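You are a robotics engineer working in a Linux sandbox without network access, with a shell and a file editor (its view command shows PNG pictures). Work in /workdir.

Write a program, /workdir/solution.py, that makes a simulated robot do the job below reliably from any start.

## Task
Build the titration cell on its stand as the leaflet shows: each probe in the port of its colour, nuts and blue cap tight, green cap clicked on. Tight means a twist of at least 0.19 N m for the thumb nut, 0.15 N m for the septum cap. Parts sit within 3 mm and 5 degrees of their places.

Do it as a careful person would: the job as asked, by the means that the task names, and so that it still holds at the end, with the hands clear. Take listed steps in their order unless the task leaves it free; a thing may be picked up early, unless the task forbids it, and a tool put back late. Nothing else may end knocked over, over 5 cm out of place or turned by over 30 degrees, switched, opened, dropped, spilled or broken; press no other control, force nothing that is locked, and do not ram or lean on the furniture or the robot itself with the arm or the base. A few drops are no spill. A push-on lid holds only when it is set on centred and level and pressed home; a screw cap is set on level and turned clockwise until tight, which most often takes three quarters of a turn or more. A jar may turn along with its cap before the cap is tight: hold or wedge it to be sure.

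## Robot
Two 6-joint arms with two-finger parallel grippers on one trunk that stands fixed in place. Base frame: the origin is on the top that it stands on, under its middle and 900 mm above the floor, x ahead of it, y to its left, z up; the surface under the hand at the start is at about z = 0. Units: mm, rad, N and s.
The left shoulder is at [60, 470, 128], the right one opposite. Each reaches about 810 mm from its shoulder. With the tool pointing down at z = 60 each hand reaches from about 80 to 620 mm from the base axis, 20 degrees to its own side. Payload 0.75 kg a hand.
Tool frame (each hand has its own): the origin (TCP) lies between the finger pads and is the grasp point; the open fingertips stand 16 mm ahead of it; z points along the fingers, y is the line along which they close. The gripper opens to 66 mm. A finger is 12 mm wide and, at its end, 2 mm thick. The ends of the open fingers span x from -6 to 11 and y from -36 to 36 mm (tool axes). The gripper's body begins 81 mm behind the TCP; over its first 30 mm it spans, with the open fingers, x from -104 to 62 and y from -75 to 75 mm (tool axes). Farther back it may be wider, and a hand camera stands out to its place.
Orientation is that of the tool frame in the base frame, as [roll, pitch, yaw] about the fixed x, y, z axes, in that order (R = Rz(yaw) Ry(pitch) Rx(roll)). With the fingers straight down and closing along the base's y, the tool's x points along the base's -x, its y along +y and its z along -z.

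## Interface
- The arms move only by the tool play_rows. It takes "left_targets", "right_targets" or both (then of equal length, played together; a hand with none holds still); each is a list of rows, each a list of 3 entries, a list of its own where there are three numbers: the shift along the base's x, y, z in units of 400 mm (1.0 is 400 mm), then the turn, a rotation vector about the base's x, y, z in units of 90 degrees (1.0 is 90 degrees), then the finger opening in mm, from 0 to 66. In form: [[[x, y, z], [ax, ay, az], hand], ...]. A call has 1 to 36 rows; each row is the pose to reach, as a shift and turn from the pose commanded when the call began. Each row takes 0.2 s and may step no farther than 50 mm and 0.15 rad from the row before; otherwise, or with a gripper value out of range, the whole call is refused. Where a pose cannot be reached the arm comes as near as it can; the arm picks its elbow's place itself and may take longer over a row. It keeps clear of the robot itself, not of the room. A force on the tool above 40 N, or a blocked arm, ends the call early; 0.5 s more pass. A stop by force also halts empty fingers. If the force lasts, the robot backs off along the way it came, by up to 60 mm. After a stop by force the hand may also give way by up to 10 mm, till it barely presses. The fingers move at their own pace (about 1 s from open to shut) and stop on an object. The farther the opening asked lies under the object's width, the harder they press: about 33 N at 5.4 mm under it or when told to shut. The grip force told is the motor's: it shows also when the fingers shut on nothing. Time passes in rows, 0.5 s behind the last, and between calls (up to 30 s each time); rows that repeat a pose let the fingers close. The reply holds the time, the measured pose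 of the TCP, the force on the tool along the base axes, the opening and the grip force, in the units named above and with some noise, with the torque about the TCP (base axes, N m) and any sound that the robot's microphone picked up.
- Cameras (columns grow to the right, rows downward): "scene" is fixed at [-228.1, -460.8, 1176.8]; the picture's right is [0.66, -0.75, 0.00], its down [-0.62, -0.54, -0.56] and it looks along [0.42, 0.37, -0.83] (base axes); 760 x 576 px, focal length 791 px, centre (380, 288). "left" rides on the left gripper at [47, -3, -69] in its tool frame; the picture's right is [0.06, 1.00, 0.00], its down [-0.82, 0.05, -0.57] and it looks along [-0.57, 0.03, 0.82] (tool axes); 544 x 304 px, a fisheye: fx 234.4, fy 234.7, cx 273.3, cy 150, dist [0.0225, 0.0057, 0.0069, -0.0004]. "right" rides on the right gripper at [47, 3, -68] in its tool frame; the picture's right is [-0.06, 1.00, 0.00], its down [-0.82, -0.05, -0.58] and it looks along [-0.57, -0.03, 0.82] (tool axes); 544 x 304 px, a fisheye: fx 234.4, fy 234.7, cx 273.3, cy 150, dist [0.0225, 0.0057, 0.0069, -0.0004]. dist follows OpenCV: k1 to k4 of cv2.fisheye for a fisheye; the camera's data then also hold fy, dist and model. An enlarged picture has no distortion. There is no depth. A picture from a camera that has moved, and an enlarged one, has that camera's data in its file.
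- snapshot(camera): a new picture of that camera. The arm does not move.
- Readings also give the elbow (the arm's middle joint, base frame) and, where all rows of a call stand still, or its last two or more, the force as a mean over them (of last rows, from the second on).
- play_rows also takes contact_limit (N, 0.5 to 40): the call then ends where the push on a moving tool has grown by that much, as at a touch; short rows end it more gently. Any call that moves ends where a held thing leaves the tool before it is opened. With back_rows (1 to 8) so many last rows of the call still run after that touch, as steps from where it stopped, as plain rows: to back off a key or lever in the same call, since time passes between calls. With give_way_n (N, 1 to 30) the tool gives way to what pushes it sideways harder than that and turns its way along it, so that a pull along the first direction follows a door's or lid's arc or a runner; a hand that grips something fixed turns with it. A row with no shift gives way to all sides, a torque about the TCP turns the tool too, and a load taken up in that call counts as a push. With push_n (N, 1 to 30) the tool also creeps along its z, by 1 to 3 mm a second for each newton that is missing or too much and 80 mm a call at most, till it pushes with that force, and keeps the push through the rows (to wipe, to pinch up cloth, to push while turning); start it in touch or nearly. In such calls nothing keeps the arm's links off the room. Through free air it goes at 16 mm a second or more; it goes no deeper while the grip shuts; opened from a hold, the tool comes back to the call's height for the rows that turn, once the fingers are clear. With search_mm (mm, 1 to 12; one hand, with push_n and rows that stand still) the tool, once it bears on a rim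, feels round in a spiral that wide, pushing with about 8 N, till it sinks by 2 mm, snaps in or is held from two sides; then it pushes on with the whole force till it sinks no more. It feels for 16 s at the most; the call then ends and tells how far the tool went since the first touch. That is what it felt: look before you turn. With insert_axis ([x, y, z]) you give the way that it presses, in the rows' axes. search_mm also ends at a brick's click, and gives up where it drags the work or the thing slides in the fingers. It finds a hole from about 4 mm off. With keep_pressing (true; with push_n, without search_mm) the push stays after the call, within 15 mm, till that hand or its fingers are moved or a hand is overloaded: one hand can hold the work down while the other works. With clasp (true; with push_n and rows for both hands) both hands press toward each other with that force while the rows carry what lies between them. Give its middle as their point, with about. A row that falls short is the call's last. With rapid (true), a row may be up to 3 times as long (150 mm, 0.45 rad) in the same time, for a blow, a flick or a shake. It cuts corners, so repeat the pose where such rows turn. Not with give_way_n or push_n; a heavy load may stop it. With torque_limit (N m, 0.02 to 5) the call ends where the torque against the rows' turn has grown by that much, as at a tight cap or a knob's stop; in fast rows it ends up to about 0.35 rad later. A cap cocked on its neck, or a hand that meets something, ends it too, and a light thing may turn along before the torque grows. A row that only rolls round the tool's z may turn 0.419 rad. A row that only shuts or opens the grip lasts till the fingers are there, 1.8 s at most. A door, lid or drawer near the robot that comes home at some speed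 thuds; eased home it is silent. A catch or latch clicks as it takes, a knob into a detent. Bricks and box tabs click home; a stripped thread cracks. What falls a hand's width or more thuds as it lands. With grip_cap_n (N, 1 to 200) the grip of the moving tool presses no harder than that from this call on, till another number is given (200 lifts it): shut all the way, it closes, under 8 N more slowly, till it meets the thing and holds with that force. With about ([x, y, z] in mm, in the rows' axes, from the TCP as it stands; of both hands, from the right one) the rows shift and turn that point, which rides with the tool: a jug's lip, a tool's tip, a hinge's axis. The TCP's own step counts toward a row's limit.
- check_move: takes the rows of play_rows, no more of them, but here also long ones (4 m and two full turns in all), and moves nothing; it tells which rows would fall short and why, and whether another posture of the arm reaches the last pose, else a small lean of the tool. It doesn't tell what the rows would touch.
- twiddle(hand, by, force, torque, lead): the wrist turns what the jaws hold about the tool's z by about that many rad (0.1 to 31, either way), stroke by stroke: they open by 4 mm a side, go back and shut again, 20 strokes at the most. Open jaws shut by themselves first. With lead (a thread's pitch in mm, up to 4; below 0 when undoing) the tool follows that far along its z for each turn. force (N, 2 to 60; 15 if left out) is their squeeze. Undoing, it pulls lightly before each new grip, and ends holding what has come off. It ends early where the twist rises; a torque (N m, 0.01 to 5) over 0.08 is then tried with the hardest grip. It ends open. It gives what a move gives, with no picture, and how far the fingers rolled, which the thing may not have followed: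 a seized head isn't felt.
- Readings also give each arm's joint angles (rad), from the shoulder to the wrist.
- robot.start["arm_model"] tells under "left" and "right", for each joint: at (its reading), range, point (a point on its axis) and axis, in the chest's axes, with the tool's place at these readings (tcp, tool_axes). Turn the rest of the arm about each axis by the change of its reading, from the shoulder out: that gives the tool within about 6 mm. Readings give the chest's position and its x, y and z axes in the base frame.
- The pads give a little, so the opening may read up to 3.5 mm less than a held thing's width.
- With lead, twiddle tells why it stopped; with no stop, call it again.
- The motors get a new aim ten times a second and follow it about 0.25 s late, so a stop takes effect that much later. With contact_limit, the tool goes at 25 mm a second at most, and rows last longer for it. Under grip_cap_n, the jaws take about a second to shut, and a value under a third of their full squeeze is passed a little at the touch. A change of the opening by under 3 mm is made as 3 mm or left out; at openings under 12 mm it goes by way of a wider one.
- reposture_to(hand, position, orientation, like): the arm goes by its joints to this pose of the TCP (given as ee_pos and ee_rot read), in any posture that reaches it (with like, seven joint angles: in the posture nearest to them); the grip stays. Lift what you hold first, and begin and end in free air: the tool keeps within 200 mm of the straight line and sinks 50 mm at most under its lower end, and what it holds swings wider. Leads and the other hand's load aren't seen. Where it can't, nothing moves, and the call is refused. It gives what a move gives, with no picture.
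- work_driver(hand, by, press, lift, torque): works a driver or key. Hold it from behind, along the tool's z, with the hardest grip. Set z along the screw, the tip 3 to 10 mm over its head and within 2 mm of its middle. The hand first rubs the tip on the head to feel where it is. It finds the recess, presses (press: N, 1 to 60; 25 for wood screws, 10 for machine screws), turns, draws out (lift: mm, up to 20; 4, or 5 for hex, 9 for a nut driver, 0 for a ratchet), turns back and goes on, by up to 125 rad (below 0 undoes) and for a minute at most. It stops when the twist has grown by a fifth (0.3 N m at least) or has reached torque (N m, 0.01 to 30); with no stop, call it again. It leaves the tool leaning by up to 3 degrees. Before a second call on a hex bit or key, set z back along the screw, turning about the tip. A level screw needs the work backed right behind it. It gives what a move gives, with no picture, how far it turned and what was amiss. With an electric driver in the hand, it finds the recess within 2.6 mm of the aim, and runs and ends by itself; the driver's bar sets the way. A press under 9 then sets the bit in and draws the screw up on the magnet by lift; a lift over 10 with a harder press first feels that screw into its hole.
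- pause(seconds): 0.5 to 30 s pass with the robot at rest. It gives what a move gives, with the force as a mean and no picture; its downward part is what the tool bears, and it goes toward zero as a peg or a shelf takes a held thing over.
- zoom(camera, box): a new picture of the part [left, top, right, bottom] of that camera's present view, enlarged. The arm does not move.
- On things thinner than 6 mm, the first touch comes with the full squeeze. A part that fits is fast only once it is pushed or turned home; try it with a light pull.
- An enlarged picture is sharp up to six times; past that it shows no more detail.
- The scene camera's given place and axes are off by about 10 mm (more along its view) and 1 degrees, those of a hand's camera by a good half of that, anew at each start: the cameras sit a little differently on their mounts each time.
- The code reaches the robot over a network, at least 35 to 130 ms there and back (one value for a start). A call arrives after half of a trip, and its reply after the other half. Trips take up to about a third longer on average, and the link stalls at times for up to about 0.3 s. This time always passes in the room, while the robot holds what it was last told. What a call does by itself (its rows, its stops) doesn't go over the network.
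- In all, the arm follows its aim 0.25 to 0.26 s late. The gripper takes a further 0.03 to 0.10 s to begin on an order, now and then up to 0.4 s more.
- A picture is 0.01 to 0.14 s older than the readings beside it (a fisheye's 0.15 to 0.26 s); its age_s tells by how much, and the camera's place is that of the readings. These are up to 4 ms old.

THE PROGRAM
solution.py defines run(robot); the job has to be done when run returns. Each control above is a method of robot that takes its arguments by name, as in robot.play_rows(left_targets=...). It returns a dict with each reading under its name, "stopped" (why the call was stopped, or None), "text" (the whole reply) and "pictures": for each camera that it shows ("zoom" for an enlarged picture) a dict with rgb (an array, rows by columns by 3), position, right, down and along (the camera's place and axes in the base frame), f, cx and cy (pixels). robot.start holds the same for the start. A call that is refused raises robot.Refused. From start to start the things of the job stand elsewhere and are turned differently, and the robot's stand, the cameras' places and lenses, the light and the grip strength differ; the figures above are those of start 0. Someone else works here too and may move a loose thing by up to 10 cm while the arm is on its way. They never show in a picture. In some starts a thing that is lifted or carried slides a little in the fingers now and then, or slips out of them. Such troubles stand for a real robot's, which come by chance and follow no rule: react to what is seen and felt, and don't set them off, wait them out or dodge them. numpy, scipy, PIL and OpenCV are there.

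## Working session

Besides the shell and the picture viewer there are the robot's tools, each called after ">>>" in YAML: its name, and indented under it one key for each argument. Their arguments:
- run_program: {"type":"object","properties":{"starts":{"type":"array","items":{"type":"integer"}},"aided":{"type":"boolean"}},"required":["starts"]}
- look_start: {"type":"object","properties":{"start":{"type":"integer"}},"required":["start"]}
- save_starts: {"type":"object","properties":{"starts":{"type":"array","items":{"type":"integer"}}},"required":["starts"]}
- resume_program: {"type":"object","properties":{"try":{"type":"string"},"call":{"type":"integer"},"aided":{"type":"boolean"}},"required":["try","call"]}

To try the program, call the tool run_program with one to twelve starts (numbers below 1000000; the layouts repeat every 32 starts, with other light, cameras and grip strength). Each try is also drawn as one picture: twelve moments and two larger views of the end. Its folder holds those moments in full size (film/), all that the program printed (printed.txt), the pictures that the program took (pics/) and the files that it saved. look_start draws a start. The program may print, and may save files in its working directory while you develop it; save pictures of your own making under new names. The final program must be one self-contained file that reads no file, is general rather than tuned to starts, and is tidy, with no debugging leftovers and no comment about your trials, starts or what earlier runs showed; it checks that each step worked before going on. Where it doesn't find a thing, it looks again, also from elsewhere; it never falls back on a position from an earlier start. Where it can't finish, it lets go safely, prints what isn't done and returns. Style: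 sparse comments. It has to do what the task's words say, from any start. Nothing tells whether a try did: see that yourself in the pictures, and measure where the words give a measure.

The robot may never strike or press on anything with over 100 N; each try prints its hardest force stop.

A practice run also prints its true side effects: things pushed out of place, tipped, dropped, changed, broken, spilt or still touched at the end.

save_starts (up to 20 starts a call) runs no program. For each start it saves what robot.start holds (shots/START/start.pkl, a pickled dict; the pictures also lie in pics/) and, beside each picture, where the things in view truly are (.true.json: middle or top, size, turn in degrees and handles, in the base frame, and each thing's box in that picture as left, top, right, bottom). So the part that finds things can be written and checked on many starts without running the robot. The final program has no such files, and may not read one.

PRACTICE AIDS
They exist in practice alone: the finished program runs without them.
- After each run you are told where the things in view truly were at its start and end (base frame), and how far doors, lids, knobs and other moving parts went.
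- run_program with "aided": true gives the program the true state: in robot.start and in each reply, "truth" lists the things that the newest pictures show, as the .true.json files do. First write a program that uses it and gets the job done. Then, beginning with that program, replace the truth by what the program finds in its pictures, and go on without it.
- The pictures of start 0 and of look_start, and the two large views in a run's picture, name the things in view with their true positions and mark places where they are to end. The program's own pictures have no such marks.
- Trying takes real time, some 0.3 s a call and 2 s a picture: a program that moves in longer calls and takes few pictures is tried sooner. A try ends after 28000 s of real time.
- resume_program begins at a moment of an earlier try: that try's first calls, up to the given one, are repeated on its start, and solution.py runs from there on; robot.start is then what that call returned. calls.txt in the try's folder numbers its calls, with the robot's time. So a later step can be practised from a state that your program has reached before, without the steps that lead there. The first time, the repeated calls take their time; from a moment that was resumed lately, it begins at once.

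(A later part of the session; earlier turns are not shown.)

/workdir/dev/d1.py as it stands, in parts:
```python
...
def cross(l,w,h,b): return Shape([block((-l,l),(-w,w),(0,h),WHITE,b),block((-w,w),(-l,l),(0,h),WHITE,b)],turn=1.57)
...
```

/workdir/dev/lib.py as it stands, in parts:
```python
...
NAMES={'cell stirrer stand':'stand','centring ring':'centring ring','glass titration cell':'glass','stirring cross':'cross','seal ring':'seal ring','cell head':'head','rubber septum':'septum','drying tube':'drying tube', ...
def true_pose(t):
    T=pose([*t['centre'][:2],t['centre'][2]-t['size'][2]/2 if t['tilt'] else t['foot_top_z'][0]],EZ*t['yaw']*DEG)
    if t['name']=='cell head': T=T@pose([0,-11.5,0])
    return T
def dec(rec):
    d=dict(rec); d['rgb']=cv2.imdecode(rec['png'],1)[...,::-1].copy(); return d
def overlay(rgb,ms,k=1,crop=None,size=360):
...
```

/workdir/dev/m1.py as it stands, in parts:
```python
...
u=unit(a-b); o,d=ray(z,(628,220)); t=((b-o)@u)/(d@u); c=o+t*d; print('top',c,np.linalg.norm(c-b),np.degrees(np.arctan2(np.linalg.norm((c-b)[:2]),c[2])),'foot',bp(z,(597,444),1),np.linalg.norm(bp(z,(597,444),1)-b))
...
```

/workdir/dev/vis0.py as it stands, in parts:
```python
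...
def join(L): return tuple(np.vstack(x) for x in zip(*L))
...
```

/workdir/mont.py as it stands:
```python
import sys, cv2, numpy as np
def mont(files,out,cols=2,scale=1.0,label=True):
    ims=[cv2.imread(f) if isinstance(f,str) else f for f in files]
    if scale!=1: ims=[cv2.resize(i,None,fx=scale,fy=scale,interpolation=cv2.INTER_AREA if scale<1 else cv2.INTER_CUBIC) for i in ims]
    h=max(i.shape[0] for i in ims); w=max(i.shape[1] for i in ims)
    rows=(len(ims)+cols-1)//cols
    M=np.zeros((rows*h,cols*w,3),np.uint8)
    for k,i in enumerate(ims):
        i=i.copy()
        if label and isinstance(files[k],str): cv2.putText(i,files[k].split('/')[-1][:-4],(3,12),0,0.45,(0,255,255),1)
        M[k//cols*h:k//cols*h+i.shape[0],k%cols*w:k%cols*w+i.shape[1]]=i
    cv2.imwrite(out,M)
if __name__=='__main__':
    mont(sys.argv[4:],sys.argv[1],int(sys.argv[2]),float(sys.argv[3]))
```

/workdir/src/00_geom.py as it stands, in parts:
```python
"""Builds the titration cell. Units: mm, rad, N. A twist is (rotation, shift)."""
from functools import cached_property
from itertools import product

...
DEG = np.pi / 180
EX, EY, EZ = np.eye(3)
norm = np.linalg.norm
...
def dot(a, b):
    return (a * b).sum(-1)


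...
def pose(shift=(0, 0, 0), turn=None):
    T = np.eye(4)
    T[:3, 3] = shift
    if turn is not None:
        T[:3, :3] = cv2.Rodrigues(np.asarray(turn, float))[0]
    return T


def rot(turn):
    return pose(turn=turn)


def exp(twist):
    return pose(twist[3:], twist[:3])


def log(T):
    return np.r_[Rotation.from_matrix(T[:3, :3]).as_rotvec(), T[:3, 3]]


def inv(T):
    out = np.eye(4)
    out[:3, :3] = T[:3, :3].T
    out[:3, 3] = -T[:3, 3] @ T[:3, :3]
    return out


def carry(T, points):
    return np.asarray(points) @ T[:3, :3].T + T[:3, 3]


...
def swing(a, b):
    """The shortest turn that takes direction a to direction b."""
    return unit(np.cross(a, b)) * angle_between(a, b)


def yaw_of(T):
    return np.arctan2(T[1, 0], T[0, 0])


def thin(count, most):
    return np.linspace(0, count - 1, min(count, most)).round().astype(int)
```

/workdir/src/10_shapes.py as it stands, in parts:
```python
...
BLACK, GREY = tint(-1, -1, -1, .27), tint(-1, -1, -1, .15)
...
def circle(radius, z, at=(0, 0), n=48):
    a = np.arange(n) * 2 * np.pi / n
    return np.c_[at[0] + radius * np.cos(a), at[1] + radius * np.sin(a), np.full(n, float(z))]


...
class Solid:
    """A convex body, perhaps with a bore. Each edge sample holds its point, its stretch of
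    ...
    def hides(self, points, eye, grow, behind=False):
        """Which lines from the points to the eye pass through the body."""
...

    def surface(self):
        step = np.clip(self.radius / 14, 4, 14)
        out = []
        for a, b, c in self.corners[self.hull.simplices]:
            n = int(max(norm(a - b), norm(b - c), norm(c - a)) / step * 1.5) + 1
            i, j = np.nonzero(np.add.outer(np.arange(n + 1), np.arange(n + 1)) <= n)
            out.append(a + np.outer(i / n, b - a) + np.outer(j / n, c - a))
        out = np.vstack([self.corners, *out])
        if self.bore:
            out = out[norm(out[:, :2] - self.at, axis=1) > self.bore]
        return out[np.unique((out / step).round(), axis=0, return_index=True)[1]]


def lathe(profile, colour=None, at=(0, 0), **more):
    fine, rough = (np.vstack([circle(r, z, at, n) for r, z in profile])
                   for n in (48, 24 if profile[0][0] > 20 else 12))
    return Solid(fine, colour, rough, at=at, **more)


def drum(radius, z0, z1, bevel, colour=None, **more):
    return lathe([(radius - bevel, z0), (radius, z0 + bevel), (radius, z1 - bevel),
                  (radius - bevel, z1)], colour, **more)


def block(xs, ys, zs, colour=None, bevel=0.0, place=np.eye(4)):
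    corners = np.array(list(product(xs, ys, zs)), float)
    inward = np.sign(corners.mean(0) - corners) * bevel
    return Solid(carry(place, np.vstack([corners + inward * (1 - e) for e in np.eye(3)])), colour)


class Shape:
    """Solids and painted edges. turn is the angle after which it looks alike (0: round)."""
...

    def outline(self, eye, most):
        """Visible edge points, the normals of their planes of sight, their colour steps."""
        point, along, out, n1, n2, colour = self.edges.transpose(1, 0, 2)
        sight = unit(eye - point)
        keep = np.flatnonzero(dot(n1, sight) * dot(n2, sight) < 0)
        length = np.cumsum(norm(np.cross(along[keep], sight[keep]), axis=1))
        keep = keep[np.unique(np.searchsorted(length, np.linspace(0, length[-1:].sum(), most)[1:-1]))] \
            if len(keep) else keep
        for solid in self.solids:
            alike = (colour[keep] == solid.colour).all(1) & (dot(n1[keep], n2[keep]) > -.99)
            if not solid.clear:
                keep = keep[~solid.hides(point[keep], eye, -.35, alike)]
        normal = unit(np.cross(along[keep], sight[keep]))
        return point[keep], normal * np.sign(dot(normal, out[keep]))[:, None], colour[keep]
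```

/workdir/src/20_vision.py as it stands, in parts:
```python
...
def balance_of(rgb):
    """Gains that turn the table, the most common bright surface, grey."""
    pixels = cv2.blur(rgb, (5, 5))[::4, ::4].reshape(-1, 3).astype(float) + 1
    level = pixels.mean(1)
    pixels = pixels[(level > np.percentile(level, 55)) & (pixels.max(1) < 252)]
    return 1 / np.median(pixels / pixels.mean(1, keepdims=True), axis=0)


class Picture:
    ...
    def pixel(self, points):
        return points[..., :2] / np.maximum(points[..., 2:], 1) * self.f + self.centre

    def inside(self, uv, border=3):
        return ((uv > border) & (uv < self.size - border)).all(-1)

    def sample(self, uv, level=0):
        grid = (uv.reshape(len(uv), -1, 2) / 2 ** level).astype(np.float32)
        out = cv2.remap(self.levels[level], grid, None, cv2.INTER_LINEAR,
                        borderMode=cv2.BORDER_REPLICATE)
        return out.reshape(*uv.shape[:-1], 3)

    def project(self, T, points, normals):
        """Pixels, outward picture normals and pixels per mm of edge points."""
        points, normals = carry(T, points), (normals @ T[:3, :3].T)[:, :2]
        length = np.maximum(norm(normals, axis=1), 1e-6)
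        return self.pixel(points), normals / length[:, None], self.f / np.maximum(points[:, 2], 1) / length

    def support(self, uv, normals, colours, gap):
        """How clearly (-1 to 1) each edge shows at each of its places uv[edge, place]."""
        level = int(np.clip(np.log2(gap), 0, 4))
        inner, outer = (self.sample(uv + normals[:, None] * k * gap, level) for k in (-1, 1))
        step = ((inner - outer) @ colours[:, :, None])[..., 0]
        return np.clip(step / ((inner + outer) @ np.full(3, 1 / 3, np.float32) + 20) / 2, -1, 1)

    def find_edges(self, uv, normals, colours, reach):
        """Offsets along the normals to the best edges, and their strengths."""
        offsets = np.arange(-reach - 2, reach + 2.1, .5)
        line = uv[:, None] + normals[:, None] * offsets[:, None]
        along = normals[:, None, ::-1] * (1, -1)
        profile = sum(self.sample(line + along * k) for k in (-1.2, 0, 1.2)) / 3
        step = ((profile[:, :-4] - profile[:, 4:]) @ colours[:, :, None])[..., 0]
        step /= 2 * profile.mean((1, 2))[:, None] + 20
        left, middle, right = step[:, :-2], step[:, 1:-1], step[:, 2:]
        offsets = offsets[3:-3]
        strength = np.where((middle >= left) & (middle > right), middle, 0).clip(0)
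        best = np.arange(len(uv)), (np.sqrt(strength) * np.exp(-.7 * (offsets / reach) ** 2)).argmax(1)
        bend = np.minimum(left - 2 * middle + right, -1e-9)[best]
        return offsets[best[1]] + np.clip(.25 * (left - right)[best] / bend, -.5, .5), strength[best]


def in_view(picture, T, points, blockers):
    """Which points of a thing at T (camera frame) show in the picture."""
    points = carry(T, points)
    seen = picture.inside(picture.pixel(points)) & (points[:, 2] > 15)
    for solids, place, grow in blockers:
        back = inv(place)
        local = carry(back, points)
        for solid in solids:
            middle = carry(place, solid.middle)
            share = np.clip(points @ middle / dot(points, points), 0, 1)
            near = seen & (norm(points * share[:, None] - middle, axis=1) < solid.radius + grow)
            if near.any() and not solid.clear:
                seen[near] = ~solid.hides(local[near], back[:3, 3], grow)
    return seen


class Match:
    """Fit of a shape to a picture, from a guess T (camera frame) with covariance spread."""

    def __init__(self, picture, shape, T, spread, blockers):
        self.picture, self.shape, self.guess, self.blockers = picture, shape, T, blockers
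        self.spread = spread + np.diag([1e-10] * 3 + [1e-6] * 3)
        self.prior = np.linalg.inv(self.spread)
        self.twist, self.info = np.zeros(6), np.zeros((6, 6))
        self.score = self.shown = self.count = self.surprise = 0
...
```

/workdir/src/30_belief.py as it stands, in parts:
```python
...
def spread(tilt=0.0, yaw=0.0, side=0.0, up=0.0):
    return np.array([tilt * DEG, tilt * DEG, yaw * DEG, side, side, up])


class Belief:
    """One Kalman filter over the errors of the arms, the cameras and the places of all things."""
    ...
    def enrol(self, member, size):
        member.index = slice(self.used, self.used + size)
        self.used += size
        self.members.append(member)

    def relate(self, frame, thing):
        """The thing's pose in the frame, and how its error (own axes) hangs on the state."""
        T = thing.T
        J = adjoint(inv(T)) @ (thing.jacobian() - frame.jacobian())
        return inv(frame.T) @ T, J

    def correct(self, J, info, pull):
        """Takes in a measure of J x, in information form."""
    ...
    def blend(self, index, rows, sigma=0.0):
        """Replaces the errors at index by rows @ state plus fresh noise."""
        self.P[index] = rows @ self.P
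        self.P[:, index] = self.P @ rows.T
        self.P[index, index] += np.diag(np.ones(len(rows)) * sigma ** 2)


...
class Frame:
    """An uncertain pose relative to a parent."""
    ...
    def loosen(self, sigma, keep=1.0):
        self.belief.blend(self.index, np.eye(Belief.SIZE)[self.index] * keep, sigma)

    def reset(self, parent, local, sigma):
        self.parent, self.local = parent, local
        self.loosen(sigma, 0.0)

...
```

```bash
cd /workdir/dev; python3 m1.py >/dev/null; python3 - <<'E'
import cv2,numpy as np
im=cv2.imread('../tmp/a.png').astype(float); cv2.imwrite('../tmp/leaflet.png',im); g=im.mean(2); g[:24,:70]=np.maximum(g[:24,:70],(g[:24,:70]<8)*np.percentile(g,80))
w=cv2.GaussianBlur(cv2.dilate(g,np.ones((61,61))),(0,0),40)
t=cv2.resize(cv2.GaussianBlur(g/w,(0,0),9),(24,17),interpolation=cv2.INTER_AREA); d=((t.max()-t)/(t.max()-t.min())*9).round().astype(int)
rows=[''.join(map(str,r)) for r in d]
open('../tmp/leaflet.txt','w').write('\n'.join('    "'+' '.join(rows[i:i+3])+' "' for i in range(0,17,3)))
print(open('../tmp/leaflet.txt').read())
E
cd ../src; cat > 25_robot.py <<'E'
# ---------------------------------------------------------------- the robot's build

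SIDES = {"left": 1, "right": -1}
SIGNS = {"left": np.array([-1, 1, 1, -1, 1, -1]), "right": np.ones(6)}
AXES = np.array([EZ, EY, EY, EZ, EY, EZ])
LINKS = np.array([(0, 0, 0), (0, 0, 0), (59.55, 0, 300), (0, 0, 200), (0, 0, 100), (0, 0, 199.8)])
LOWEST = np.array([-2.9, -1.7, .5, -1.7, -1.6, -2.95])
HIGHEST = np.array([2.9, 1.19, 3.0, 1.7, 2.1, 2.95])
TIP = 16.0


def shoulder(side):
    return np.array([60.0, 470.0 * SIDES[side], 128.0])


def chain(side, q):
    frames, T = [], pose(shoulder(side))
    for link, axis, angle in zip(LINKS, AXES, q):
        T = T @ pose(link, axis * angle)
        frames.append(T)
    return np.array(frames)


def joint_twists(frames, about=np.zeros(3)):
    axes = (frames[:, :3, :3] @ AXES[:, :, None])[..., 0]
    return np.vstack([axes.T, np.cross(axes, about - frames[:, :3, 3]).T])


def gravity_load(frames):
    """The torque (N m) that the arm's own weight puts on each joint."""
    load = np.zeros(6)
    for link, at, newtons in ((1, (20, 0, 200), 8), (2, (0, 0, 150), 6), (5, (-8, 0, -130), 9)):
        load[:link + 1] -= joint_twists(frames, carry(frames[link], at))[5, :link + 1] * newtons / 1000
    return load


def solve_joints(side, T):
    """Joint angles with the elbow up and the forearm rolled least, or None out of reach."""
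    x, y, z = carry(T, [0, 0, -LINKS[5, 2]]) - shoulder(side)
    upper, fore, crook = norm(LINKS[2]), 300.0, np.arctan2(LINKS[2, 0], LINKS[2, 2])
    bend = (x * x + y * y + z * z - upper ** 2 - fore ** 2) / (2 * upper * fore)
    if abs(bend) >= 1:
        return None
    bend, waist = np.arccos(bend), np.arctan2(y, x)
    lean = np.arctan2(np.hypot(x, y), z) - np.arctan2(fore * np.sin(bend), upper + fore * np.cos(bend))
    R = (rot(EZ * waist) @ rot(EY * (lean + bend)))[:3, :3].T @ T[:3, :3]
    way = 1 if R[0, 2] >= 0 else -1
    twist = np.arctan2(way * R[1, 2], way * R[0, 2])
    pitch = way * np.arccos(np.clip(R[2, 2], -1, 1))
    roll = yaw_of((rot(EZ * twist) @ rot(EY * pitch))[:3, :3].T @ R)
    return np.array([waist, lean - crook, bend + crook, twist, pitch, roll])


def pose_miss(T, goal):
    """Turn and shift from T to goal, in the base's axes."""
    return np.r_[log(goal @ inv(T))[:3], goal[:3, 3] - T[:3, 3]]


def follow(side, q, goal):
    """Joint angles near q that put the tool at goal."""
    scale = np.array([200, 200, 200, 1, 1, 1])
    for _ in range(3):
        frames = chain(side, q)
        J = joint_twists(frames, frames[-1, :3, 3]) * scale[:, None]
        q = q + np.linalg.solve(J.T @ J + np.eye(6) * 9, J.T @ (pose_miss(frames[-1], goal) * scale))
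    return q


def finger(width, side, back=-30):
    """A finger from its tip back to z = back."""
    tip = np.array([(x, y, TIP) for x in (-1.5, 8.6) for y in (-.12, 1.08)])
    root = np.array([(x, y, -30) for x in (-18.2, 18.4) for y in (4.6, 19.8)])
    corners = np.vstack([tip, tip + (root - tip) * (TIP - back) / (TIP + 30)])
    return (corners + EY * width / 2) * (1, side, 1)


def fingertips(width):
    return Shape([Solid(finger(width, side), BLACK) for side in (1, -1)], trim=lambda p: p[:, 2] > -22)


def fingers(width):
    roots = [block((-28, 25), side * (width / 2 + np.array([6, 30])), (-82, -50)) for side in (1, -1)]
    return Shape([Solid(finger(width, side, -52)) for side in (1, -1)] + roots)


def strut(a, b, radius):
    a, b = np.array(a, float), np.array(b, float)
    ends = np.vstack([circle(radius, z, n=8) for z in (0, norm(b - a))])
    return Solid(carry(pose(a, swing(EZ, b - a)), ends))


HAND = Shape([block((-29, 23), (-75, 75), (-104, -81)), block((-32, 36), (-40, 40), (-205, -100)),
              block((-104, -30), (-25, 25), (-152, -98)), block((22, 64), (-16, 16), (-112, -66))])
FOREARM = Shape([block((-28, 28), (-48, 48), (-30, 70)), block((-25, 25), (-34, 34), (70, 315))])
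UPPER_ARM = Shape([block((-30, 30), (-55, 55), (-25, 60)), block((-20, 20), (-25, 25), (60, 270)),
                   block((-20, 85), (-42, 42), (270, 325))])
FOOT = Shape([lathe([(112, 0), (112, 22), (72, 45), (66, 125)], at=(8, 0)),
              block((-205, -60), (-48, 48), (0, 45))])
MAST = Shape([drum(48, 0, 75, 1, at=(8, 0)), strut((8, 0, 60), (-153, 5, 568), 26),
              strut((-153, 5, 568), (-105, 10, 690), 45), block((-160, -40), (-85, 95), (650, 740))])


E
cat > 35_world.py <<'E'
class Limb:
    """An arm's true pose: its readings, the offsets and sag of its joints, and what these leave over."""
    DOUBT = np.r_[np.array([1.3, 1.3, 1.3, 2, 2, 2]) * DEG, 0, .002, .004, .01, .01, 0]
    SLOP = spread(.25, .25, 1.2, 1.2)

    def __init__(self, belief, side):
        self.side, self.errors, self.width = side, np.zeros(12), 66.0
        belief.enrol(self, 12)
        belief.blend(self.index, np.zeros((12, Belief.SIZE)), self.DOUBT)
        self.read(np.zeros(6))
        self.tool = Frame(belief, self, sigma=self.SLOP)
        self.mount = Frame(belief, self.tool)
        self.last_look = None

    def read(self, q):
        self.q, self.load = q, gravity_load(chain(self.side, q))
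        self.nudge(0)

    def nudge(self, change):
        self.errors = self.errors + change
        self.frames = chain(self.side, self.q + self.errors[:6] + self.errors[6:] * self.load)
        self.T = self.frames[-1]

    def jacobian(self):
        J, twists = GROUND.jacobian(), joint_twists(self.frames)
        J[:, self.index] = np.hstack([twists, twists * self.load])
        return J

    def true_angles(self, q):
        return q + self.errors[:6] + self.errors[6:] * gravity_load(chain(self.side, q))

    def age(self):
        """What a picture told of the leftover error fades as the arm moves away."""
        if self.last_look is not None:
            moved = pose_miss(self.last_look, self.T)
            keep = np.exp(-(norm(moved[3:]) + 200 * norm(moved[:3]) + 1) / 600)
            self.tool.local = exp(log(self.tool.local) * keep)
            self.tool.loosen(self.SLOP * np.sqrt(1 - keep ** 2), keep)
        self.last_look = self.T

    def bodies(self):
        return [(UPPER_ARM, self.frames[1]), (FOREARM, self.frames[2]), (HAND, self.tool.T)]


class Thing(Frame):
    def __init__(self, belief, kind):
        super().__init__(belief)
        self.kind, self.shape, self.known, self.sightings = kind, SHAPES[kind], False, 0

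    @property
    def middle(self):
        return carry(self.T, self.shape.middle)


LEAFLET_LEAN = 30 * DEG
LEAFLET = Shape([Solid([(x, y, z) for x in (-206, 206)
                        for y, z in ((-4, 0), (145, 260), (152, 258), (185, 0))])])
# How dark the leaflet is printed, in squares of 17 mm.
LEAFLET_PRINT = np.array([list(row) for row in (
@@LEAF@@).split()], np.float32)
TABLE = np.array([(x, y, 0.0) for x in range(60, 900, 160) for y in range(-640, 641, 160)])


class World:
    """Where everything is, as far as the pictures have shown."""

    def __init__(self):
        self.belief = Belief()
        self.limbs = {side: Limb(self.belief, side) for side in SIDES}
        self.scene, self.camera = Frame(self.belief), Frame(self.belief)
        self.things = [Thing(self.belief, kind) for kind in SHAPES for _ in range(3 if kind == "nut" else 1)]
        self.leaflet, self.leaflet_score = None, .45
        self.balance, self.picture, self.source = {}, None, None

    def __getitem__(self, kind):
        return next(thing for thing in self.things if thing.kind == kind)

    def missing(self):
        return [thing for thing in self.things if not thing.known]

    def fixtures(self):
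        out = [(MAST, np.eye(4))] + [(FOOT, pose(shoulder(side) * (1, 1, 0))) for side in SIDES]
        return out + ([] if self.leaflet is None else [(LEAFLET, self.leaflet)])

    def take_in(self, source, data):
        """Makes a picture the present one."""
        first = source not in self.balance
        if first:
            self.balance[source] = balance_of(data["rgb"])
        self.picture, self.source = Picture(data, self.balance[source]), source
        stated = self.picture.stated
        if source == "scene":
            if first:
                self.scene.reset(GROUND, stated, np.r_[np.full(3, .7 * DEG), 8, 8, 13])
            self.camera.reset(self.scene, np.eye(4), np.r_[np.full(3, 1e-4), .1, .1, .5])
            return
        limb = self.limbs[source]
        if first:
            limb.stated_mount = inv(chain(source, limb.q)[-1]) @ stated
            limb.mount.reset(limb.tool, limb.stated_mount, np.r_[np.full(3, .4 * DEG), 3, 3, 8])
        limb.read(follow(source, limb.q, stated @ inv(limb.stated_mount)))
        limb.age()
        self.camera.reset(limb.mount, np.eye(4), np.r_[np.full(3, 3e-4), .05, .05, .05])

    def blockers(self, thing):
        out = [(shape, T, 8) for shape, T in self.fixtures()]
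        for side, limb in self.limbs.items():
            own = side == self.source
            out += [(shape, T, 8) for shape, T in limb.bodies()[:1 if own else 3]]
            out.append((finger_shapes(round(limb.width)), limb.tool.T, .5 if own else 3))
        out += [(other.shape, other.T, -.5 if other.parent is thing or thing.parent is other else 1)
                for other in self.things if other.known and other is not thing]
        back = inv(self.camera.T)
        return [(shape, back @ T, grow) for shape, T, grow in out]

    def match(self, frame, shape, blockers, doubt=0.0):
        T, J = self.belief.relate(self.camera, frame)
        return Match(self.picture, shape, T, J @ self.belief.P @ J.T + np.diag(np.ones(6) * doubt ** 2), blockers)

    def accept(self, frame, match):
        T, J = self.belief.relate(self.camera, frame)
        offset = log(inv(T) @ match.guess)
        self.belief.correct(J, match.info, (match.info + match.prior) @ match.twist + match.info @ offset)

    def see_fingers(self):
        limb = self.limbs[self.source]
        match = self.match(limb.tool, fingertips(limb.width), [])
        if match.score > .65 and match.surprise < 30:
            self.accept(limb.tool, match)
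        return match

    def track(self, thing):
        """Looks for a known thing where it is believed to be; the match tells if it was seen."""
        match = self.match(thing, thing.shape, self.blockers(thing))
        vague = np.sqrt(np.diag(match.spread)[3:].sum()) > 15
        match.seen = match.score > (.62 if vague else .5) and match.surprise < 30 and match.shown > (.4 if vague else .15)
        if match.seen:
            self.accept(thing, match)
            thing.sightings += 1
        return match

    def track_all(self):
        known = [thing for thing in self.things if thing.known]
        return {thing: self.track(thing) for thing in sorted(known, key=lambda t: t.parent is not GROUND)}

    def ground_at(self, thing, place):
        """Height at which a thing rests at a place, and the doubt of its pose there."""
        rack, size = self["rack"], thing.shape.corners[:, 0].max()
        if rack.known and thing is not rack:
            outside = (abs(carry(inv(rack.T), place)[:2]) - (125, 110)).max()
            if outside < -size - 10:
                return 4.0, spread(.3, 0, 0, .3)
            if outside < size + 10:
                return 2.0, spread(min(8, 110 / size), 0, 0, 2)
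        return 0.0, spread(.15, 0, 0, .2)

    def candidates(self, thing, cells):
        """Poses on the table at which the picture looks most like the thing."""
        picture, shape, back = self.picture, thing.shape, inv(self.camera.T)
        step = np.clip(shape.radius / 6, 2.8, 7.5)
        side = np.arange(-80, 80, step)
        shifts = np.stack(np.meshgrid(side, side, [0]), -1).reshape(-1, 3)
        yaws = np.arange(0, shape.turn + 1e-3, 1.7 * step / shape.radius if shape.radius > 100 else .2)
        found = []
        cells = cells[picture.inside(picture.pixel(carry(back, cells)), -picture.f * 110 / norm(back[:3, 3]))]
        for cell, yaw in product(cells, yaws):
            T = back @ pose(cell, EZ * yaw)
            points, normals, colours = shape.outline(inv(T)[:3, 3], 24 + int(shape.radius / 4))
            if len(points) < 8:
                continue
            _, normals, scale = picture.project(T, points, normals)
            uv = picture.pixel(carry(T, points)[:, None] + shifts @ back[:3, :3].T)
            score = picture.support(uv, normals, colours, max(1, .6 * step * np.median(scale)))
            score = (score * picture.inside(uv)).mean(0).reshape(len(side), -1).astype(np.float32)
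            peaks = np.flatnonzero((score == cv2.dilate(score, np.ones((7, 7)))) & (score > .25))
            found += [(score.flat[i], cell + shifts[i], yaw) for i in peaks]
        return sorted(found, key=lambda entry: -entry[0]), step

    def is_free(self, thing, place):
        """Whether the thing could stand there without being inside another."""
        points = place + np.vstack([circle(.6 * thing.shape.corners[:, 0].max(), 8, n=6), 8 * EZ])
        others = [(t.shape, t.T) for t in self.things if t.known and t is not thing] + self.fixtures()
        return not any(shape.distance(carry(inv(T), points)).min() < 0 for shape, T in others)

    def discover(self, thing, cells=TABLE):
        """Searches the present picture for a thing whose place is not known."""
        found, step = self.candidates(thing, cells)
        blockers, back, matches = self.blockers(thing), inv(self.camera.T), []
        for _, place, yaw in found[:150]:
            if len(matches) >= 6:
                break
            height, doubt = self.ground_at(thing, place)
            T = pose(place + EZ * height, EZ * yaw)
            if not self.is_free(thing, place) or \
                    in_view(self.picture, back @ T, thing.shape.corners, blockers).mean() < .4:
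                continue
            ray = inv(back @ T)[:3, 3] * .02
            wide = np.diag((doubt + spread(1, 5 * (thing.shape.turn > 0), step * .7, 1)) ** 2)
            wide[3:, 3:] += np.outer(ray, ray)
            match = Match(self.picture, thing.shape, back @ T, wide, blockers)
            matches.append((match.score * min(1, .5 + match.shown), match, T, doubt))
        self.debug = sorted(matches, key=lambda entry: -entry[0])
        score, match, T, doubt = max(matches, key=lambda entry: entry[0], default=(0,) * 4)
        if score < NEEDED.get(thing.kind, .7):
            return False
        thing.reset(GROUND, T, doubt + spread(0, 15 * (thing.shape.turn > 0), 80, 0))
        self.accept(thing, match)
        thing.known, thing.sightings = True, 1
        if thing.kind == "rack":
            for kind, slot in SLOTS.items():
                if not self[kind].known:
                    self[kind].reset(thing, pose(slot), spread(1, 0, 1, .3))
                    self[kind].known = True
        return True

    def discover_all(self):
        for thing in self.missing():
            if thing.kind not in SLOTS:
                self.discover(thing)

    def find_leaflet(self):
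        """Slides the leaflet's print over planes that lean as it does."""
        picture, back = self.picture, inv(self.camera.T)
        rows, columns = LEAFLET_PRINT.shape
        across, up = np.meshgrid(np.arange(-700, 700, 8.5), (rows - .5 - np.arange(rows)) * 17.4)
        for yaw, depth in product(np.radians([a + b for a in (-90, 90) for b in range(-24, 25, 3)]),
                                  range(-900, 900, 8)):
            T = rot(EZ * yaw) @ pose(EY * depth)
            if not 150 < T[0, 3] < 900 or inv(back @ T)[:3, 3] @ (0, -np.cos(LEAFLET_LEAN), .5) < 100:
                continue
            points = np.stack([across, up * np.sin(LEAFLET_LEAN), up * np.cos(LEAFLET_LEAN)], -1)
            uv = picture.pixel(carry(back @ T, points))
            dark = -picture.sample(uv, int(np.clip(np.log2(12 * picture.f / norm((back @ T)[:3, 3])), 0, 4))).sum(-1)
            dark = np.maximum(dark - np.percentile(dark, 30), 0) ** .5
            for half in (0, 1):
                score = cv2.matchTemplate(dark[:, half::2].copy(), LEAFLET_PRINT ** .5, cv2.TM_CCOEFF_NORMED)[0]
                if score.max() > self.leaflet_score:
                    middle = across[0, half::2][score.argmax():][:columns].mean()
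                    self.leaflet, self.leaflet_score = T @ pose(EX * middle), score.max()


NEEDED = {"stand": .5, "glass": .55, "rack": .55, "head": .6}


E
python3 - <<'E'
s=open('35_world.py').read().replace('@@LEAF@@',open('../tmp/leaflet.txt').read()); open('35_world.py','w').write(s)
s=open('25_robot.py').read().replace("def fingers(width):","@cache\ndef finger_shapes(width):"); open('25_robot.py','w').write(s)
s=open('00_geom.py').read().replace("import cached_property","import cache, cached_property"); open('00_geom.py','w').write(s)
s=open('10_shapes.py').read()
s=s.replace('''    def surface(self):''','''    def distance(self, points):
        """How far the points lie outside the body (at least), below zero inside it."""
        out = (points @ self.planes[:, :3].T + self.planes[:, 3]).max(1)
        return np.maximum(out, self.bore - norm(points[:, :2] - self.at, axis=1)) if self.bore else out

    def surface(self):''')
s=s.replace('''    def outline(self''','''    def distance(self, points):
        return np.min([solid.distance(points) for solid in self.solids], axis=0)

    def outline(self''')
open('10_shapes.py','w').write(s)
s=open('20_vision.py').read()
a=s.index('    for solids, place, grow'); b=s.index('class Match')
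s=s[:a]+'''    length = dot(points, points)

    def passes(body, place, grow):
        middle = carry(place, body.middle)
        miss = points * np.clip(points @ middle / length, 0, 1)[:, None] - middle
        return seen & (dot(miss, miss) < (body.radius + grow) ** 2)

    for shape, place, grow in blockers:
        if seen.any() and passes(shape, place, grow).any():
            back = inv(place)
            for solid in shape.solids:
                near = passes(solid, place, grow)
                if near.any() and not solid.clear:
                    seen[near] = ~solid.hides(carry(back, points[near]), back[:3, 3], grow)
    return seen


'''+s[b:]
open('20_vision.py','w').write(s)
E
cat >> ../dev/lib.py <<'E'
def myq(h,q): return np.array(q)[[0,1,3,4,5,6]]*SIGNS[h]
def rec_q(r):
    T=np.eye(4); T[:3,:3]=r['R']; T[:3,3]=r['p']; return follow(r['hand'],myq(r['hand'],r['q']),T)
def wire(img,W,shape,T,col=(0,255,255),k=1):
    back=inv(W.camera.T)@T
    for s in shape.solids:
        P=carry(back,s.corners)
        if P[:,2].min()<5: continue
        h=cv2.convexHull((W.picture.pixel(P)*k*16).clip(-1e6,1e6).astype(np.int32)); cv2.polylines(img,[h],True,col,1,cv2.LINE_AA,4)
    return img
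def draw_world(W,rgb,ms=(),k=1):
    img=overlay(rgb,ms,k)
    for sh,T in W.fixtures(): wire(img,W,sh,T,k=k)
    for l in W.limbs.values():
        if l.side==W.source: continue
        for sh,T in l.bodies()+[(finger_shapes(round(l.width)),l.tool.T)]: wire(img,W,sh,T,(255,200,0),k=k)
    return img
def errors(W,truth):
    out={}
    for t in W.things:
        c=[true_pose(u) for u in truth if NAMES[u['name']]==t.kind]
        if not c: continue
        if not t.known: out.setdefault(t.kind,[]).append(None); continue
        T=min(c,key=lambda T:norm(T[:3,3]-t.T[:3,3])); y=0
        if t.shape.turn: y=((yaw_of(t.T)-yaw_of(T)+t.shape.turn/2)%t.shape.turn-t.shape.turn/2)/DEG
        out.setdefault(t.kind,[]).append(np.r_[t.T[:3,3]-T[:3,3],y])
    return out
E
cat > ../dev/t2.py <<'E'
from lib import *
ims=[]
for s in map(int,sys.argv[1:]):
    D=pickle.load(open(f'../runs/008_start{s}/log.pkl','rb')); W=World(); full=D['scene'][0]
    for h in SIDES: W.limbs[h].read(myq(h,full['q'][h]))
    d=dec(full); t0=time.time(); W.take_in('scene',d); W.find_leaflet(); t1=time.time(); ms=[]; txt=''
    for th in W.missing():
        if th.kind in SLOTS: continue
        ok=W.discover(th); txt+=' %s:%s%s'%(th.kind[:4],'/'.join('%d'%(100*e[0]) for e in W.debug[:2]),'' if ok else '!')
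        if ok: ms.append(W.debug[0][1])
    bad=[k for k,v in errors(W,D['start']['truth']).items() for e in v if e is not None and (norm(e[:3])>60 or abs(e[3])>10)]
    print(s,'leaf %.2f t %.1f %.1f'%(W.leaflet_score,t1-t0,time.time()-t1),txt,'BAD',bad)
    ims.append(draw_world(W,d['rgb'],ms))
mont(ims,'../tmp/a.png',2)
E
cd ../dev; python3 t2.py 0 1 3 7
```

```text
    "244544444443311111111110 233444344443322111221111 211243124422244113431232 "
    "111212343224413334314511 135423675225423555324521 256523444335424656424521 "
    "333323234423334455433321 322242114521254224642211 237411231212322253213411 "
    "136411452125732397225511 135311452356654676424521 322231221344455556522311 "
    "321251011521112234542111 113111015940011126874101 115210015851001017984000 "
    "013211025651000017774000 114431112321111123333111 "
0 leaf 0.82 t 1.8 31.8  stan:90/90 rack:80/79 head:96/96 seal:95/11 cent:99/52 glas:57/43 blue:100/36 gree:97/34 sept:22/3! nut:100/100 nut:100/100 nut:99/50 cros:81/79 BAD []
1 leaf 0.88 t 2.1 32.7  stan:84/84 rack:84/84 head:98/97 seal:2! cent:100/100 glas:75/45 blue:82/26 gree:97/19 sept:100/45 nut:100/100 nut:100/100 nut:48/46! cros:68/67! BAD []
3 leaf 0.81 t 2.1 33.5  stan:81/80 rack:79/77 head:98/97 seal:96/96 cent:100/100 glas:54/44! blue:100/31 gree:97/29 sept:99/50 nut:100/100 nut:100/100 nut:100/48 cros:67/63! BAD []
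7 leaf 0.76 t 1.9 32.1  stan:70/69 rack:78/76 head:89/88 seal:2/1! cent:99/99 glas:51/50! blue:6/3! gree:100/17 sept:100/0 nut:100/100 nut:100/93 nut:93/82 cros:64/63! BAD [][ WARN:0@0.021] global loadsave.cpp:1063 imwrite_ Unsupported depth image for selected encoder is fallbacked to CV_8U.
```

View /workdir/tmp/a.png

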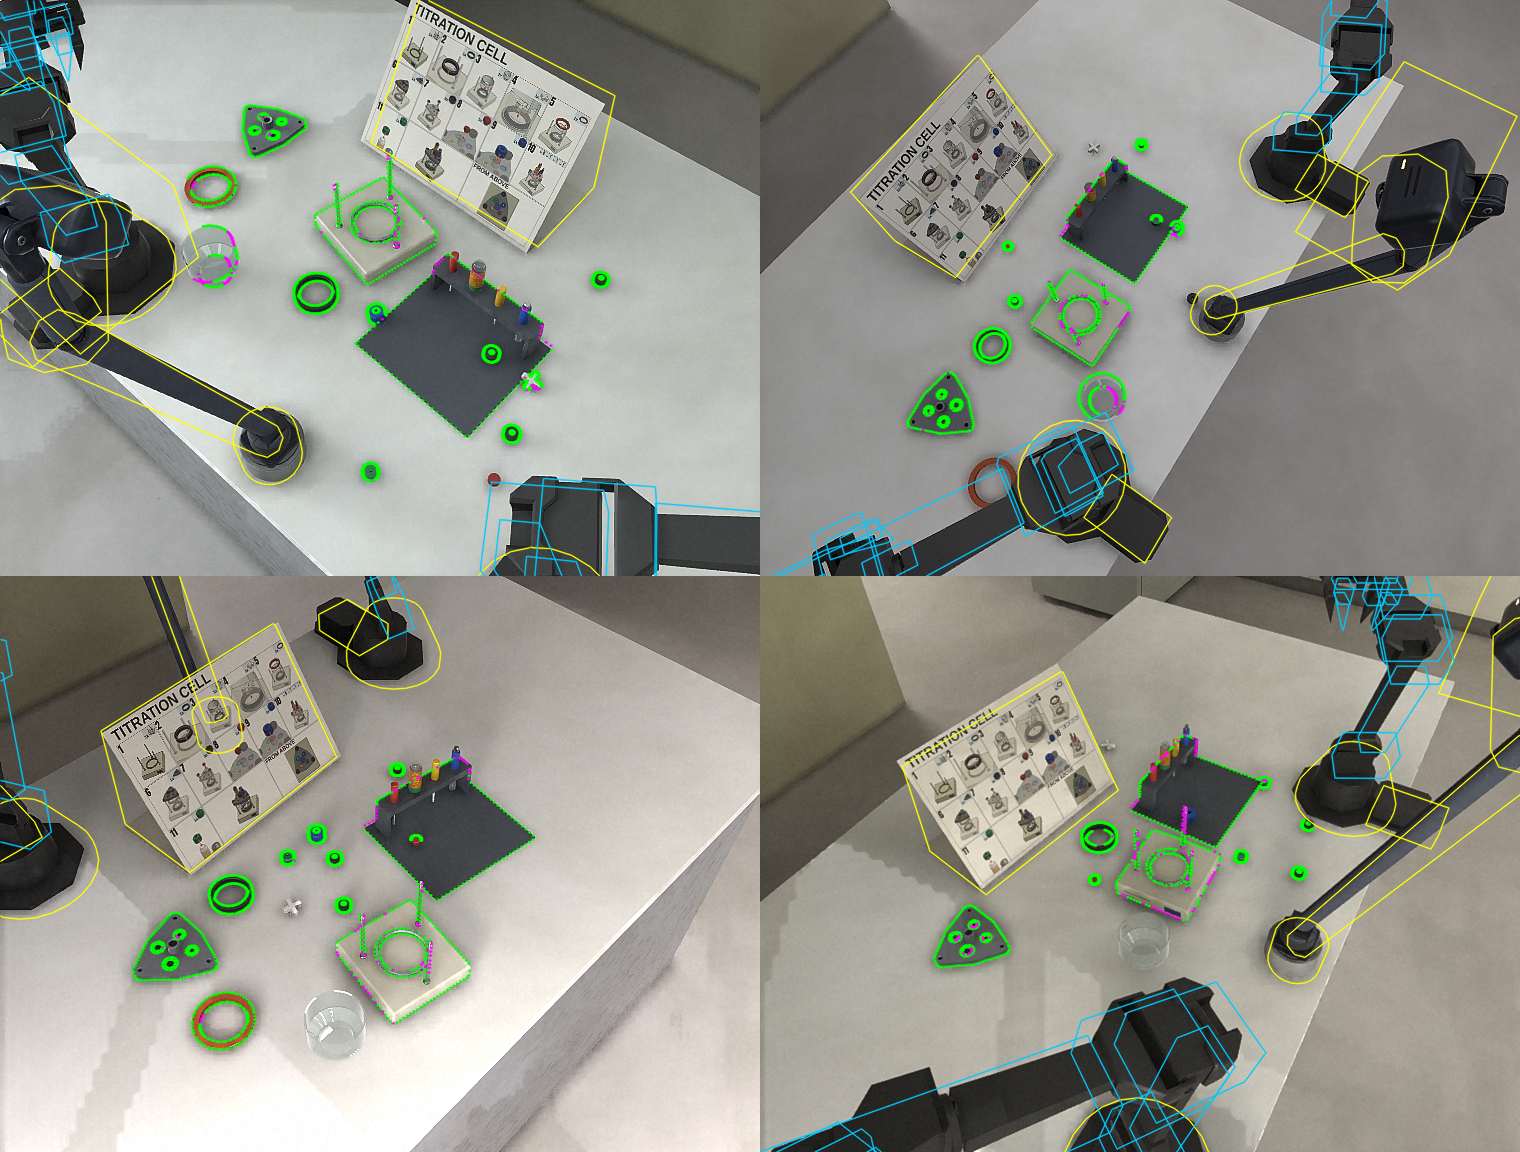

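```bash
cd /workdir/src; python3 - <<'E'
s=open('35_world.py').read()
a=s.index('    def candidates('); b=s.index('        thing.reset(GROUND, T, doubt')
s=s[:a]+'''    def scan(self, shape, cells, reach, step):
        """Poses on the table, within reach of the cells, at which the picture looks most like the shape."""
        picture, back, found = self.picture, inv(self.camera.T), []
        side = np.arange(-reach, reach + step / 2, step)
        shifts = np.stack(np.meshgrid(side, side, [0]), -1).reshape(-1, 3)
        for cell in cells:
            middle = cell + EZ * shape.middle[2]
            slides = picture.pixel(carry(back, middle + shifts))
            if not picture.inside(slides).any() or carry(back, middle)[2] < 60:
                continue
            slides = (slides - picture.pixel(carry(back, middle))).astype(np.float32)
            for yaw in np.arange(0, shape.turn + 1e-3, 2 * step / shape.radius):
                T = back @ pose(cell, EZ * yaw)
                points, normals, colours = shape.outline(inv(T)[:3, 3], 24 + int(shape.radius / 4))
                uv, normals, scale = picture.project(T, points, normals)
                uv = uv.astype(np.float32)[:, None] + slides
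                score = picture.support(uv, normals, colours, max(1, .6 * step * np.median(scale)))
                score = score.mean(0).reshape(len(side), -1)
                peaks = np.flatnonzero((score == cv2.dilate(score, np.ones((7, 7)))) & (score > .2))
                found += [(score.flat[i], cell + shifts[i], yaw) for i in peaks]
        return [entry[1:] for entry in sorted(found, key=lambda entry: -entry[0])[:200]]

    def is_free(self, thing, place):
        """Whether the thing could stand there without being inside another."""
        points = place + np.vstack([circle(.6 * thing.shape.corners[:, 0].max(), 8, n=6), 8 * EZ])
        others = [(t.shape, t.T) for t in self.things if t.known and t is not thing] + self.fixtures()
        return not any(norm(carry(T, shape.middle) - place) < shape.radius + thing.shape.radius
                       and shape.distance(carry(inv(T), points)).min() < 0 for shape, T in others)

    def discover(self, thing, cells=TABLE):
        """Searches the present picture for a thing whose place is not known."""
        shape, blockers, back = thing.shape, self.blockers(thing), inv(self.camera.T)
        step, reach = np.clip(shape.radius / 6, 2.8, 7.5), 80
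        probes = shape.points[thin(len(shape.points), 30)]

        def best(found, count):
            return list(islice(((place, yaw) for place, yaw in found if self.is_free(thing, place) and in_view(
                self.picture, back @ pose(place, EZ * yaw), probes, blockers).mean() > .4), count))

        if thing.kind in BLOBS:
            blob = BLOBS[thing.kind]
            cells = [place for place, _ in best(self.scan(blob, cells, reach, blob.radius / 5), 3)]
            reach = blob.radius / 2.5
        matches = []
        for place, yaw in best(self.scan(shape, cells, reach, step), 6):
            height, doubt = self.ground_at(thing, place)
            T = pose(place + EZ * height, EZ * yaw)
            ray = inv(back @ T)[:3, 3] * .02
            wide = np.diag((doubt + spread(1, 5 * (shape.turn > 0), step * .7, 1)) ** 2)
            wide[3:, 3:] += np.outer(ray, ray)
            match = Match(self.picture, shape, back @ T, wide, blockers)
            matches.append((match.score * min(1, .5 + match.shown), match, T, doubt))
        self.debug = sorted(matches, key=lambda entry: -entry[0])
        score, match, T, doubt = max(matches, key=lambda entry: entry[0], default=(0,) * 4)
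        if score < NEEDED.get(thing.kind, .72):
            return False
'''+s[b:]
s=s.replace('''NEEDED = {"stand": .5, "glass": .55, "rack": .55, "head": .6}

''','')
s=s.replace('''

class World:''','''
# Round stand-ins by which the large things are found before their turn is known.
BLOBS = {kind: Shape([drum(radius, 0, height, .1, colour)]) for kind, radius, height, colour in
         (("stand", 92, 30, BEIGE), ("rack", 130, 4, GREY), ("head", 60, 14, GREY))}
NEEDED = {"stand": .55, "rack": .6, "head": .65, "glass": .62}


class World:''')
open('35_world.py','w').write(s)
s=open('00_geom.py').read().replace("import product","import islice, product"); open('00_geom.py','w').write(s)
s=open('20_vision.py').read()
a=s.index('        inner, outer = (self.sample(uv + normals'); b=s.index('    def find_edges')
s=s[:a]+'''        across = (normals[:, None] * gap).astype(np.float32)
        inner, outer = self.sample(uv - across, level), self.sample(uv + across, level)
        step = ((inner - outer) @ colours[:, :, None].astype(np.float32))[..., 0]
        return np.clip(step / (2 * (inner[..., 1] + outer[..., 1]) + 40), -1, 1)

'''+s[b:]
s=s.replace(".astype(np.float32)\n        out = cv2.remap",".astype(np.float32, copy=False)\n        out = cv2.remap")
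open('20_vision.py','w').write(s)
E
cat > ../dev/t2.py <<'E'
from lib import *
def survey(s,verbose=False):
    D=pickle.load(open(f'../runs/008_start{s}/log.pkl','rb')); W=World(); full=D['scene'][0]; truth=D['start']['truth']; ims=[]
    for h in SIDES: W.limbs[h].read(myq(h,full['q'][h]))
    t0=time.time(); txt=''
    def disc(tag):
        nonlocal txt
        for th in W.missing():
            if th.kind in SLOTS: continue
            ok=W.discover(th)
            if ok and (tag!='f' or W.debug[0][0]<.75) or (not ok and W.debug and W.debug[0][0]>.58): txt+=' %s:%s:%d%s'%(tag,th.kind[:4],100*W.debug[0][0],'' if ok else '!')
    W.take_in('scene',dec(full)); W.find_leaflet(); disc('f'); W.track_all()
    for r in D['scene'][1:5]:
        W.take_in('scene',dec(r)); W.track_all(); disc('t')
    t1=time.time()
    for h in SIDES:
        for i,r in enumerate(D[h]):
            W.limbs[h].read(rec_q(r)); W.limbs[h].width=r['width']; d=dec(r); W.take_in(h,d); mf=W.see_fingers(); ms=W.track_all(); disc(h[0]+str(i))
            if verbose: print(h,i,'f%.2f'%mf.score,' '.join('%s%d/%d%s'%(t.kind[:4],m.score*100,m.surprise,'' if m.seen else '!') for t,m in ms.items() if m.count>=12))
            ims.append(draw_world(W,d['rgb'],[mf,*ms.values()]))
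        W.limbs[h].read(myq(h,full['q'][h]))
    E=errors(W,truth); e=np.array([x for v in E.values() for x in v if x is not None])
    print(s,'t %.1f %.1f'%(t1-t0,time.time()-t1),txt,'MISS',[t.kind for t in W.missing()],'BAD',[k for k,v in E.items() for x in v if x is not None and (norm(x[:3]-np.median(e,0)[:3])>8 or abs(x[3])>3)],'mean',e.mean(0)[:2],'sd',e.std(0)[:3])
    if verbose:
        for h,l in W.limbs.items(): print(h,l.errors[:6]/DEG,l.errors[7:11]*1000,log(inv(l.stated_mount)@l.mount.local)*[57,57,57,1,1,1])
    return W,ims
if __name__=='__main__':
    for s in map(int,sys.argv[1:]): W,ims=survey(s,len(sys.argv)==2)
    mont(ims,'../tmp/a.png',4,.8)
E
cd ../dev; python3 t2.py 0
```

```text
left 0 f0.99 head94/4 seal86/4
left 1 f0.98 stan87/7! head94/10
left 2 f0.98 stan65/24 rack94/22 seal88/16 cent100/42! glas36/2! blue95/4 gree100/2 nut87/4 nut91/4 cros52/4 drai99/1 dosi94/1 elec100/2 dryi70/1
left 3 f0.99 stan55/9 rack68/18 blue88/23 nut38/20! nut32/0! cros26/5! drai97/19 dosi61/9 elec89/10 dryi72/2
left 4 f0.87 stan56/20 rack25/3! cent30/4! blue23/5! gree100/18 sept98/26 nut98/3 nut95/5 cros14/3! drai60/0 elec87/3 dryi51/5
left 5 f0.96 stan67/18 rack95/13! head100/12! seal96/14 cent99/42! glas40/1!
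right 0 f0.55 rack69/4! sept100/4 nut100/6 nut96/8
right 1 f0.99 nut100/7
right 2 f1.00 rack77/22 sept6/0! nut99/51! nut69/12 cros27/0! dosi59/24 elec79/8
right 3 f1.00 stan72/6 rack76/5 head92/6! blue97/11 nut100/20 nut100/7 drai83/13 dosi100/20 elec93/14 dryi63/3
right 4 f0.87 stan85/5 rack84/14 head75/8 seal99/4 cent92/7 glas57/0 blue96/6 nut23/1! drai100/23 dosi100/15 dryi77/3
right 5 f1.00 stan83/1! rack96/12 blue100/29 gree77/2 sept100/33! nut93/11 nut79/4 cros16/1! elec100/16
0 t 6.4 1.7  t:glas:62 l2:sept:95 MISS [] BAD ['cross'] mean [ 3.53 -6.58] sd [0.76 2.57 1.36]
left [ 0.68  0.8  -0.27 -1.45  0.97 -1.79] [-0.2  -0.58 -1.66 -3.82] [ 0.36  0.31  0.   -1.06 -0.53 -0.4 ]
right [ 0.05 -0.8   1.28 -2.95 -0.67  2.1 ] [-0.78  2.15  3.79  3.36] [-0.05 -0.42  0.31 -1.27  4.32  9.93]
```

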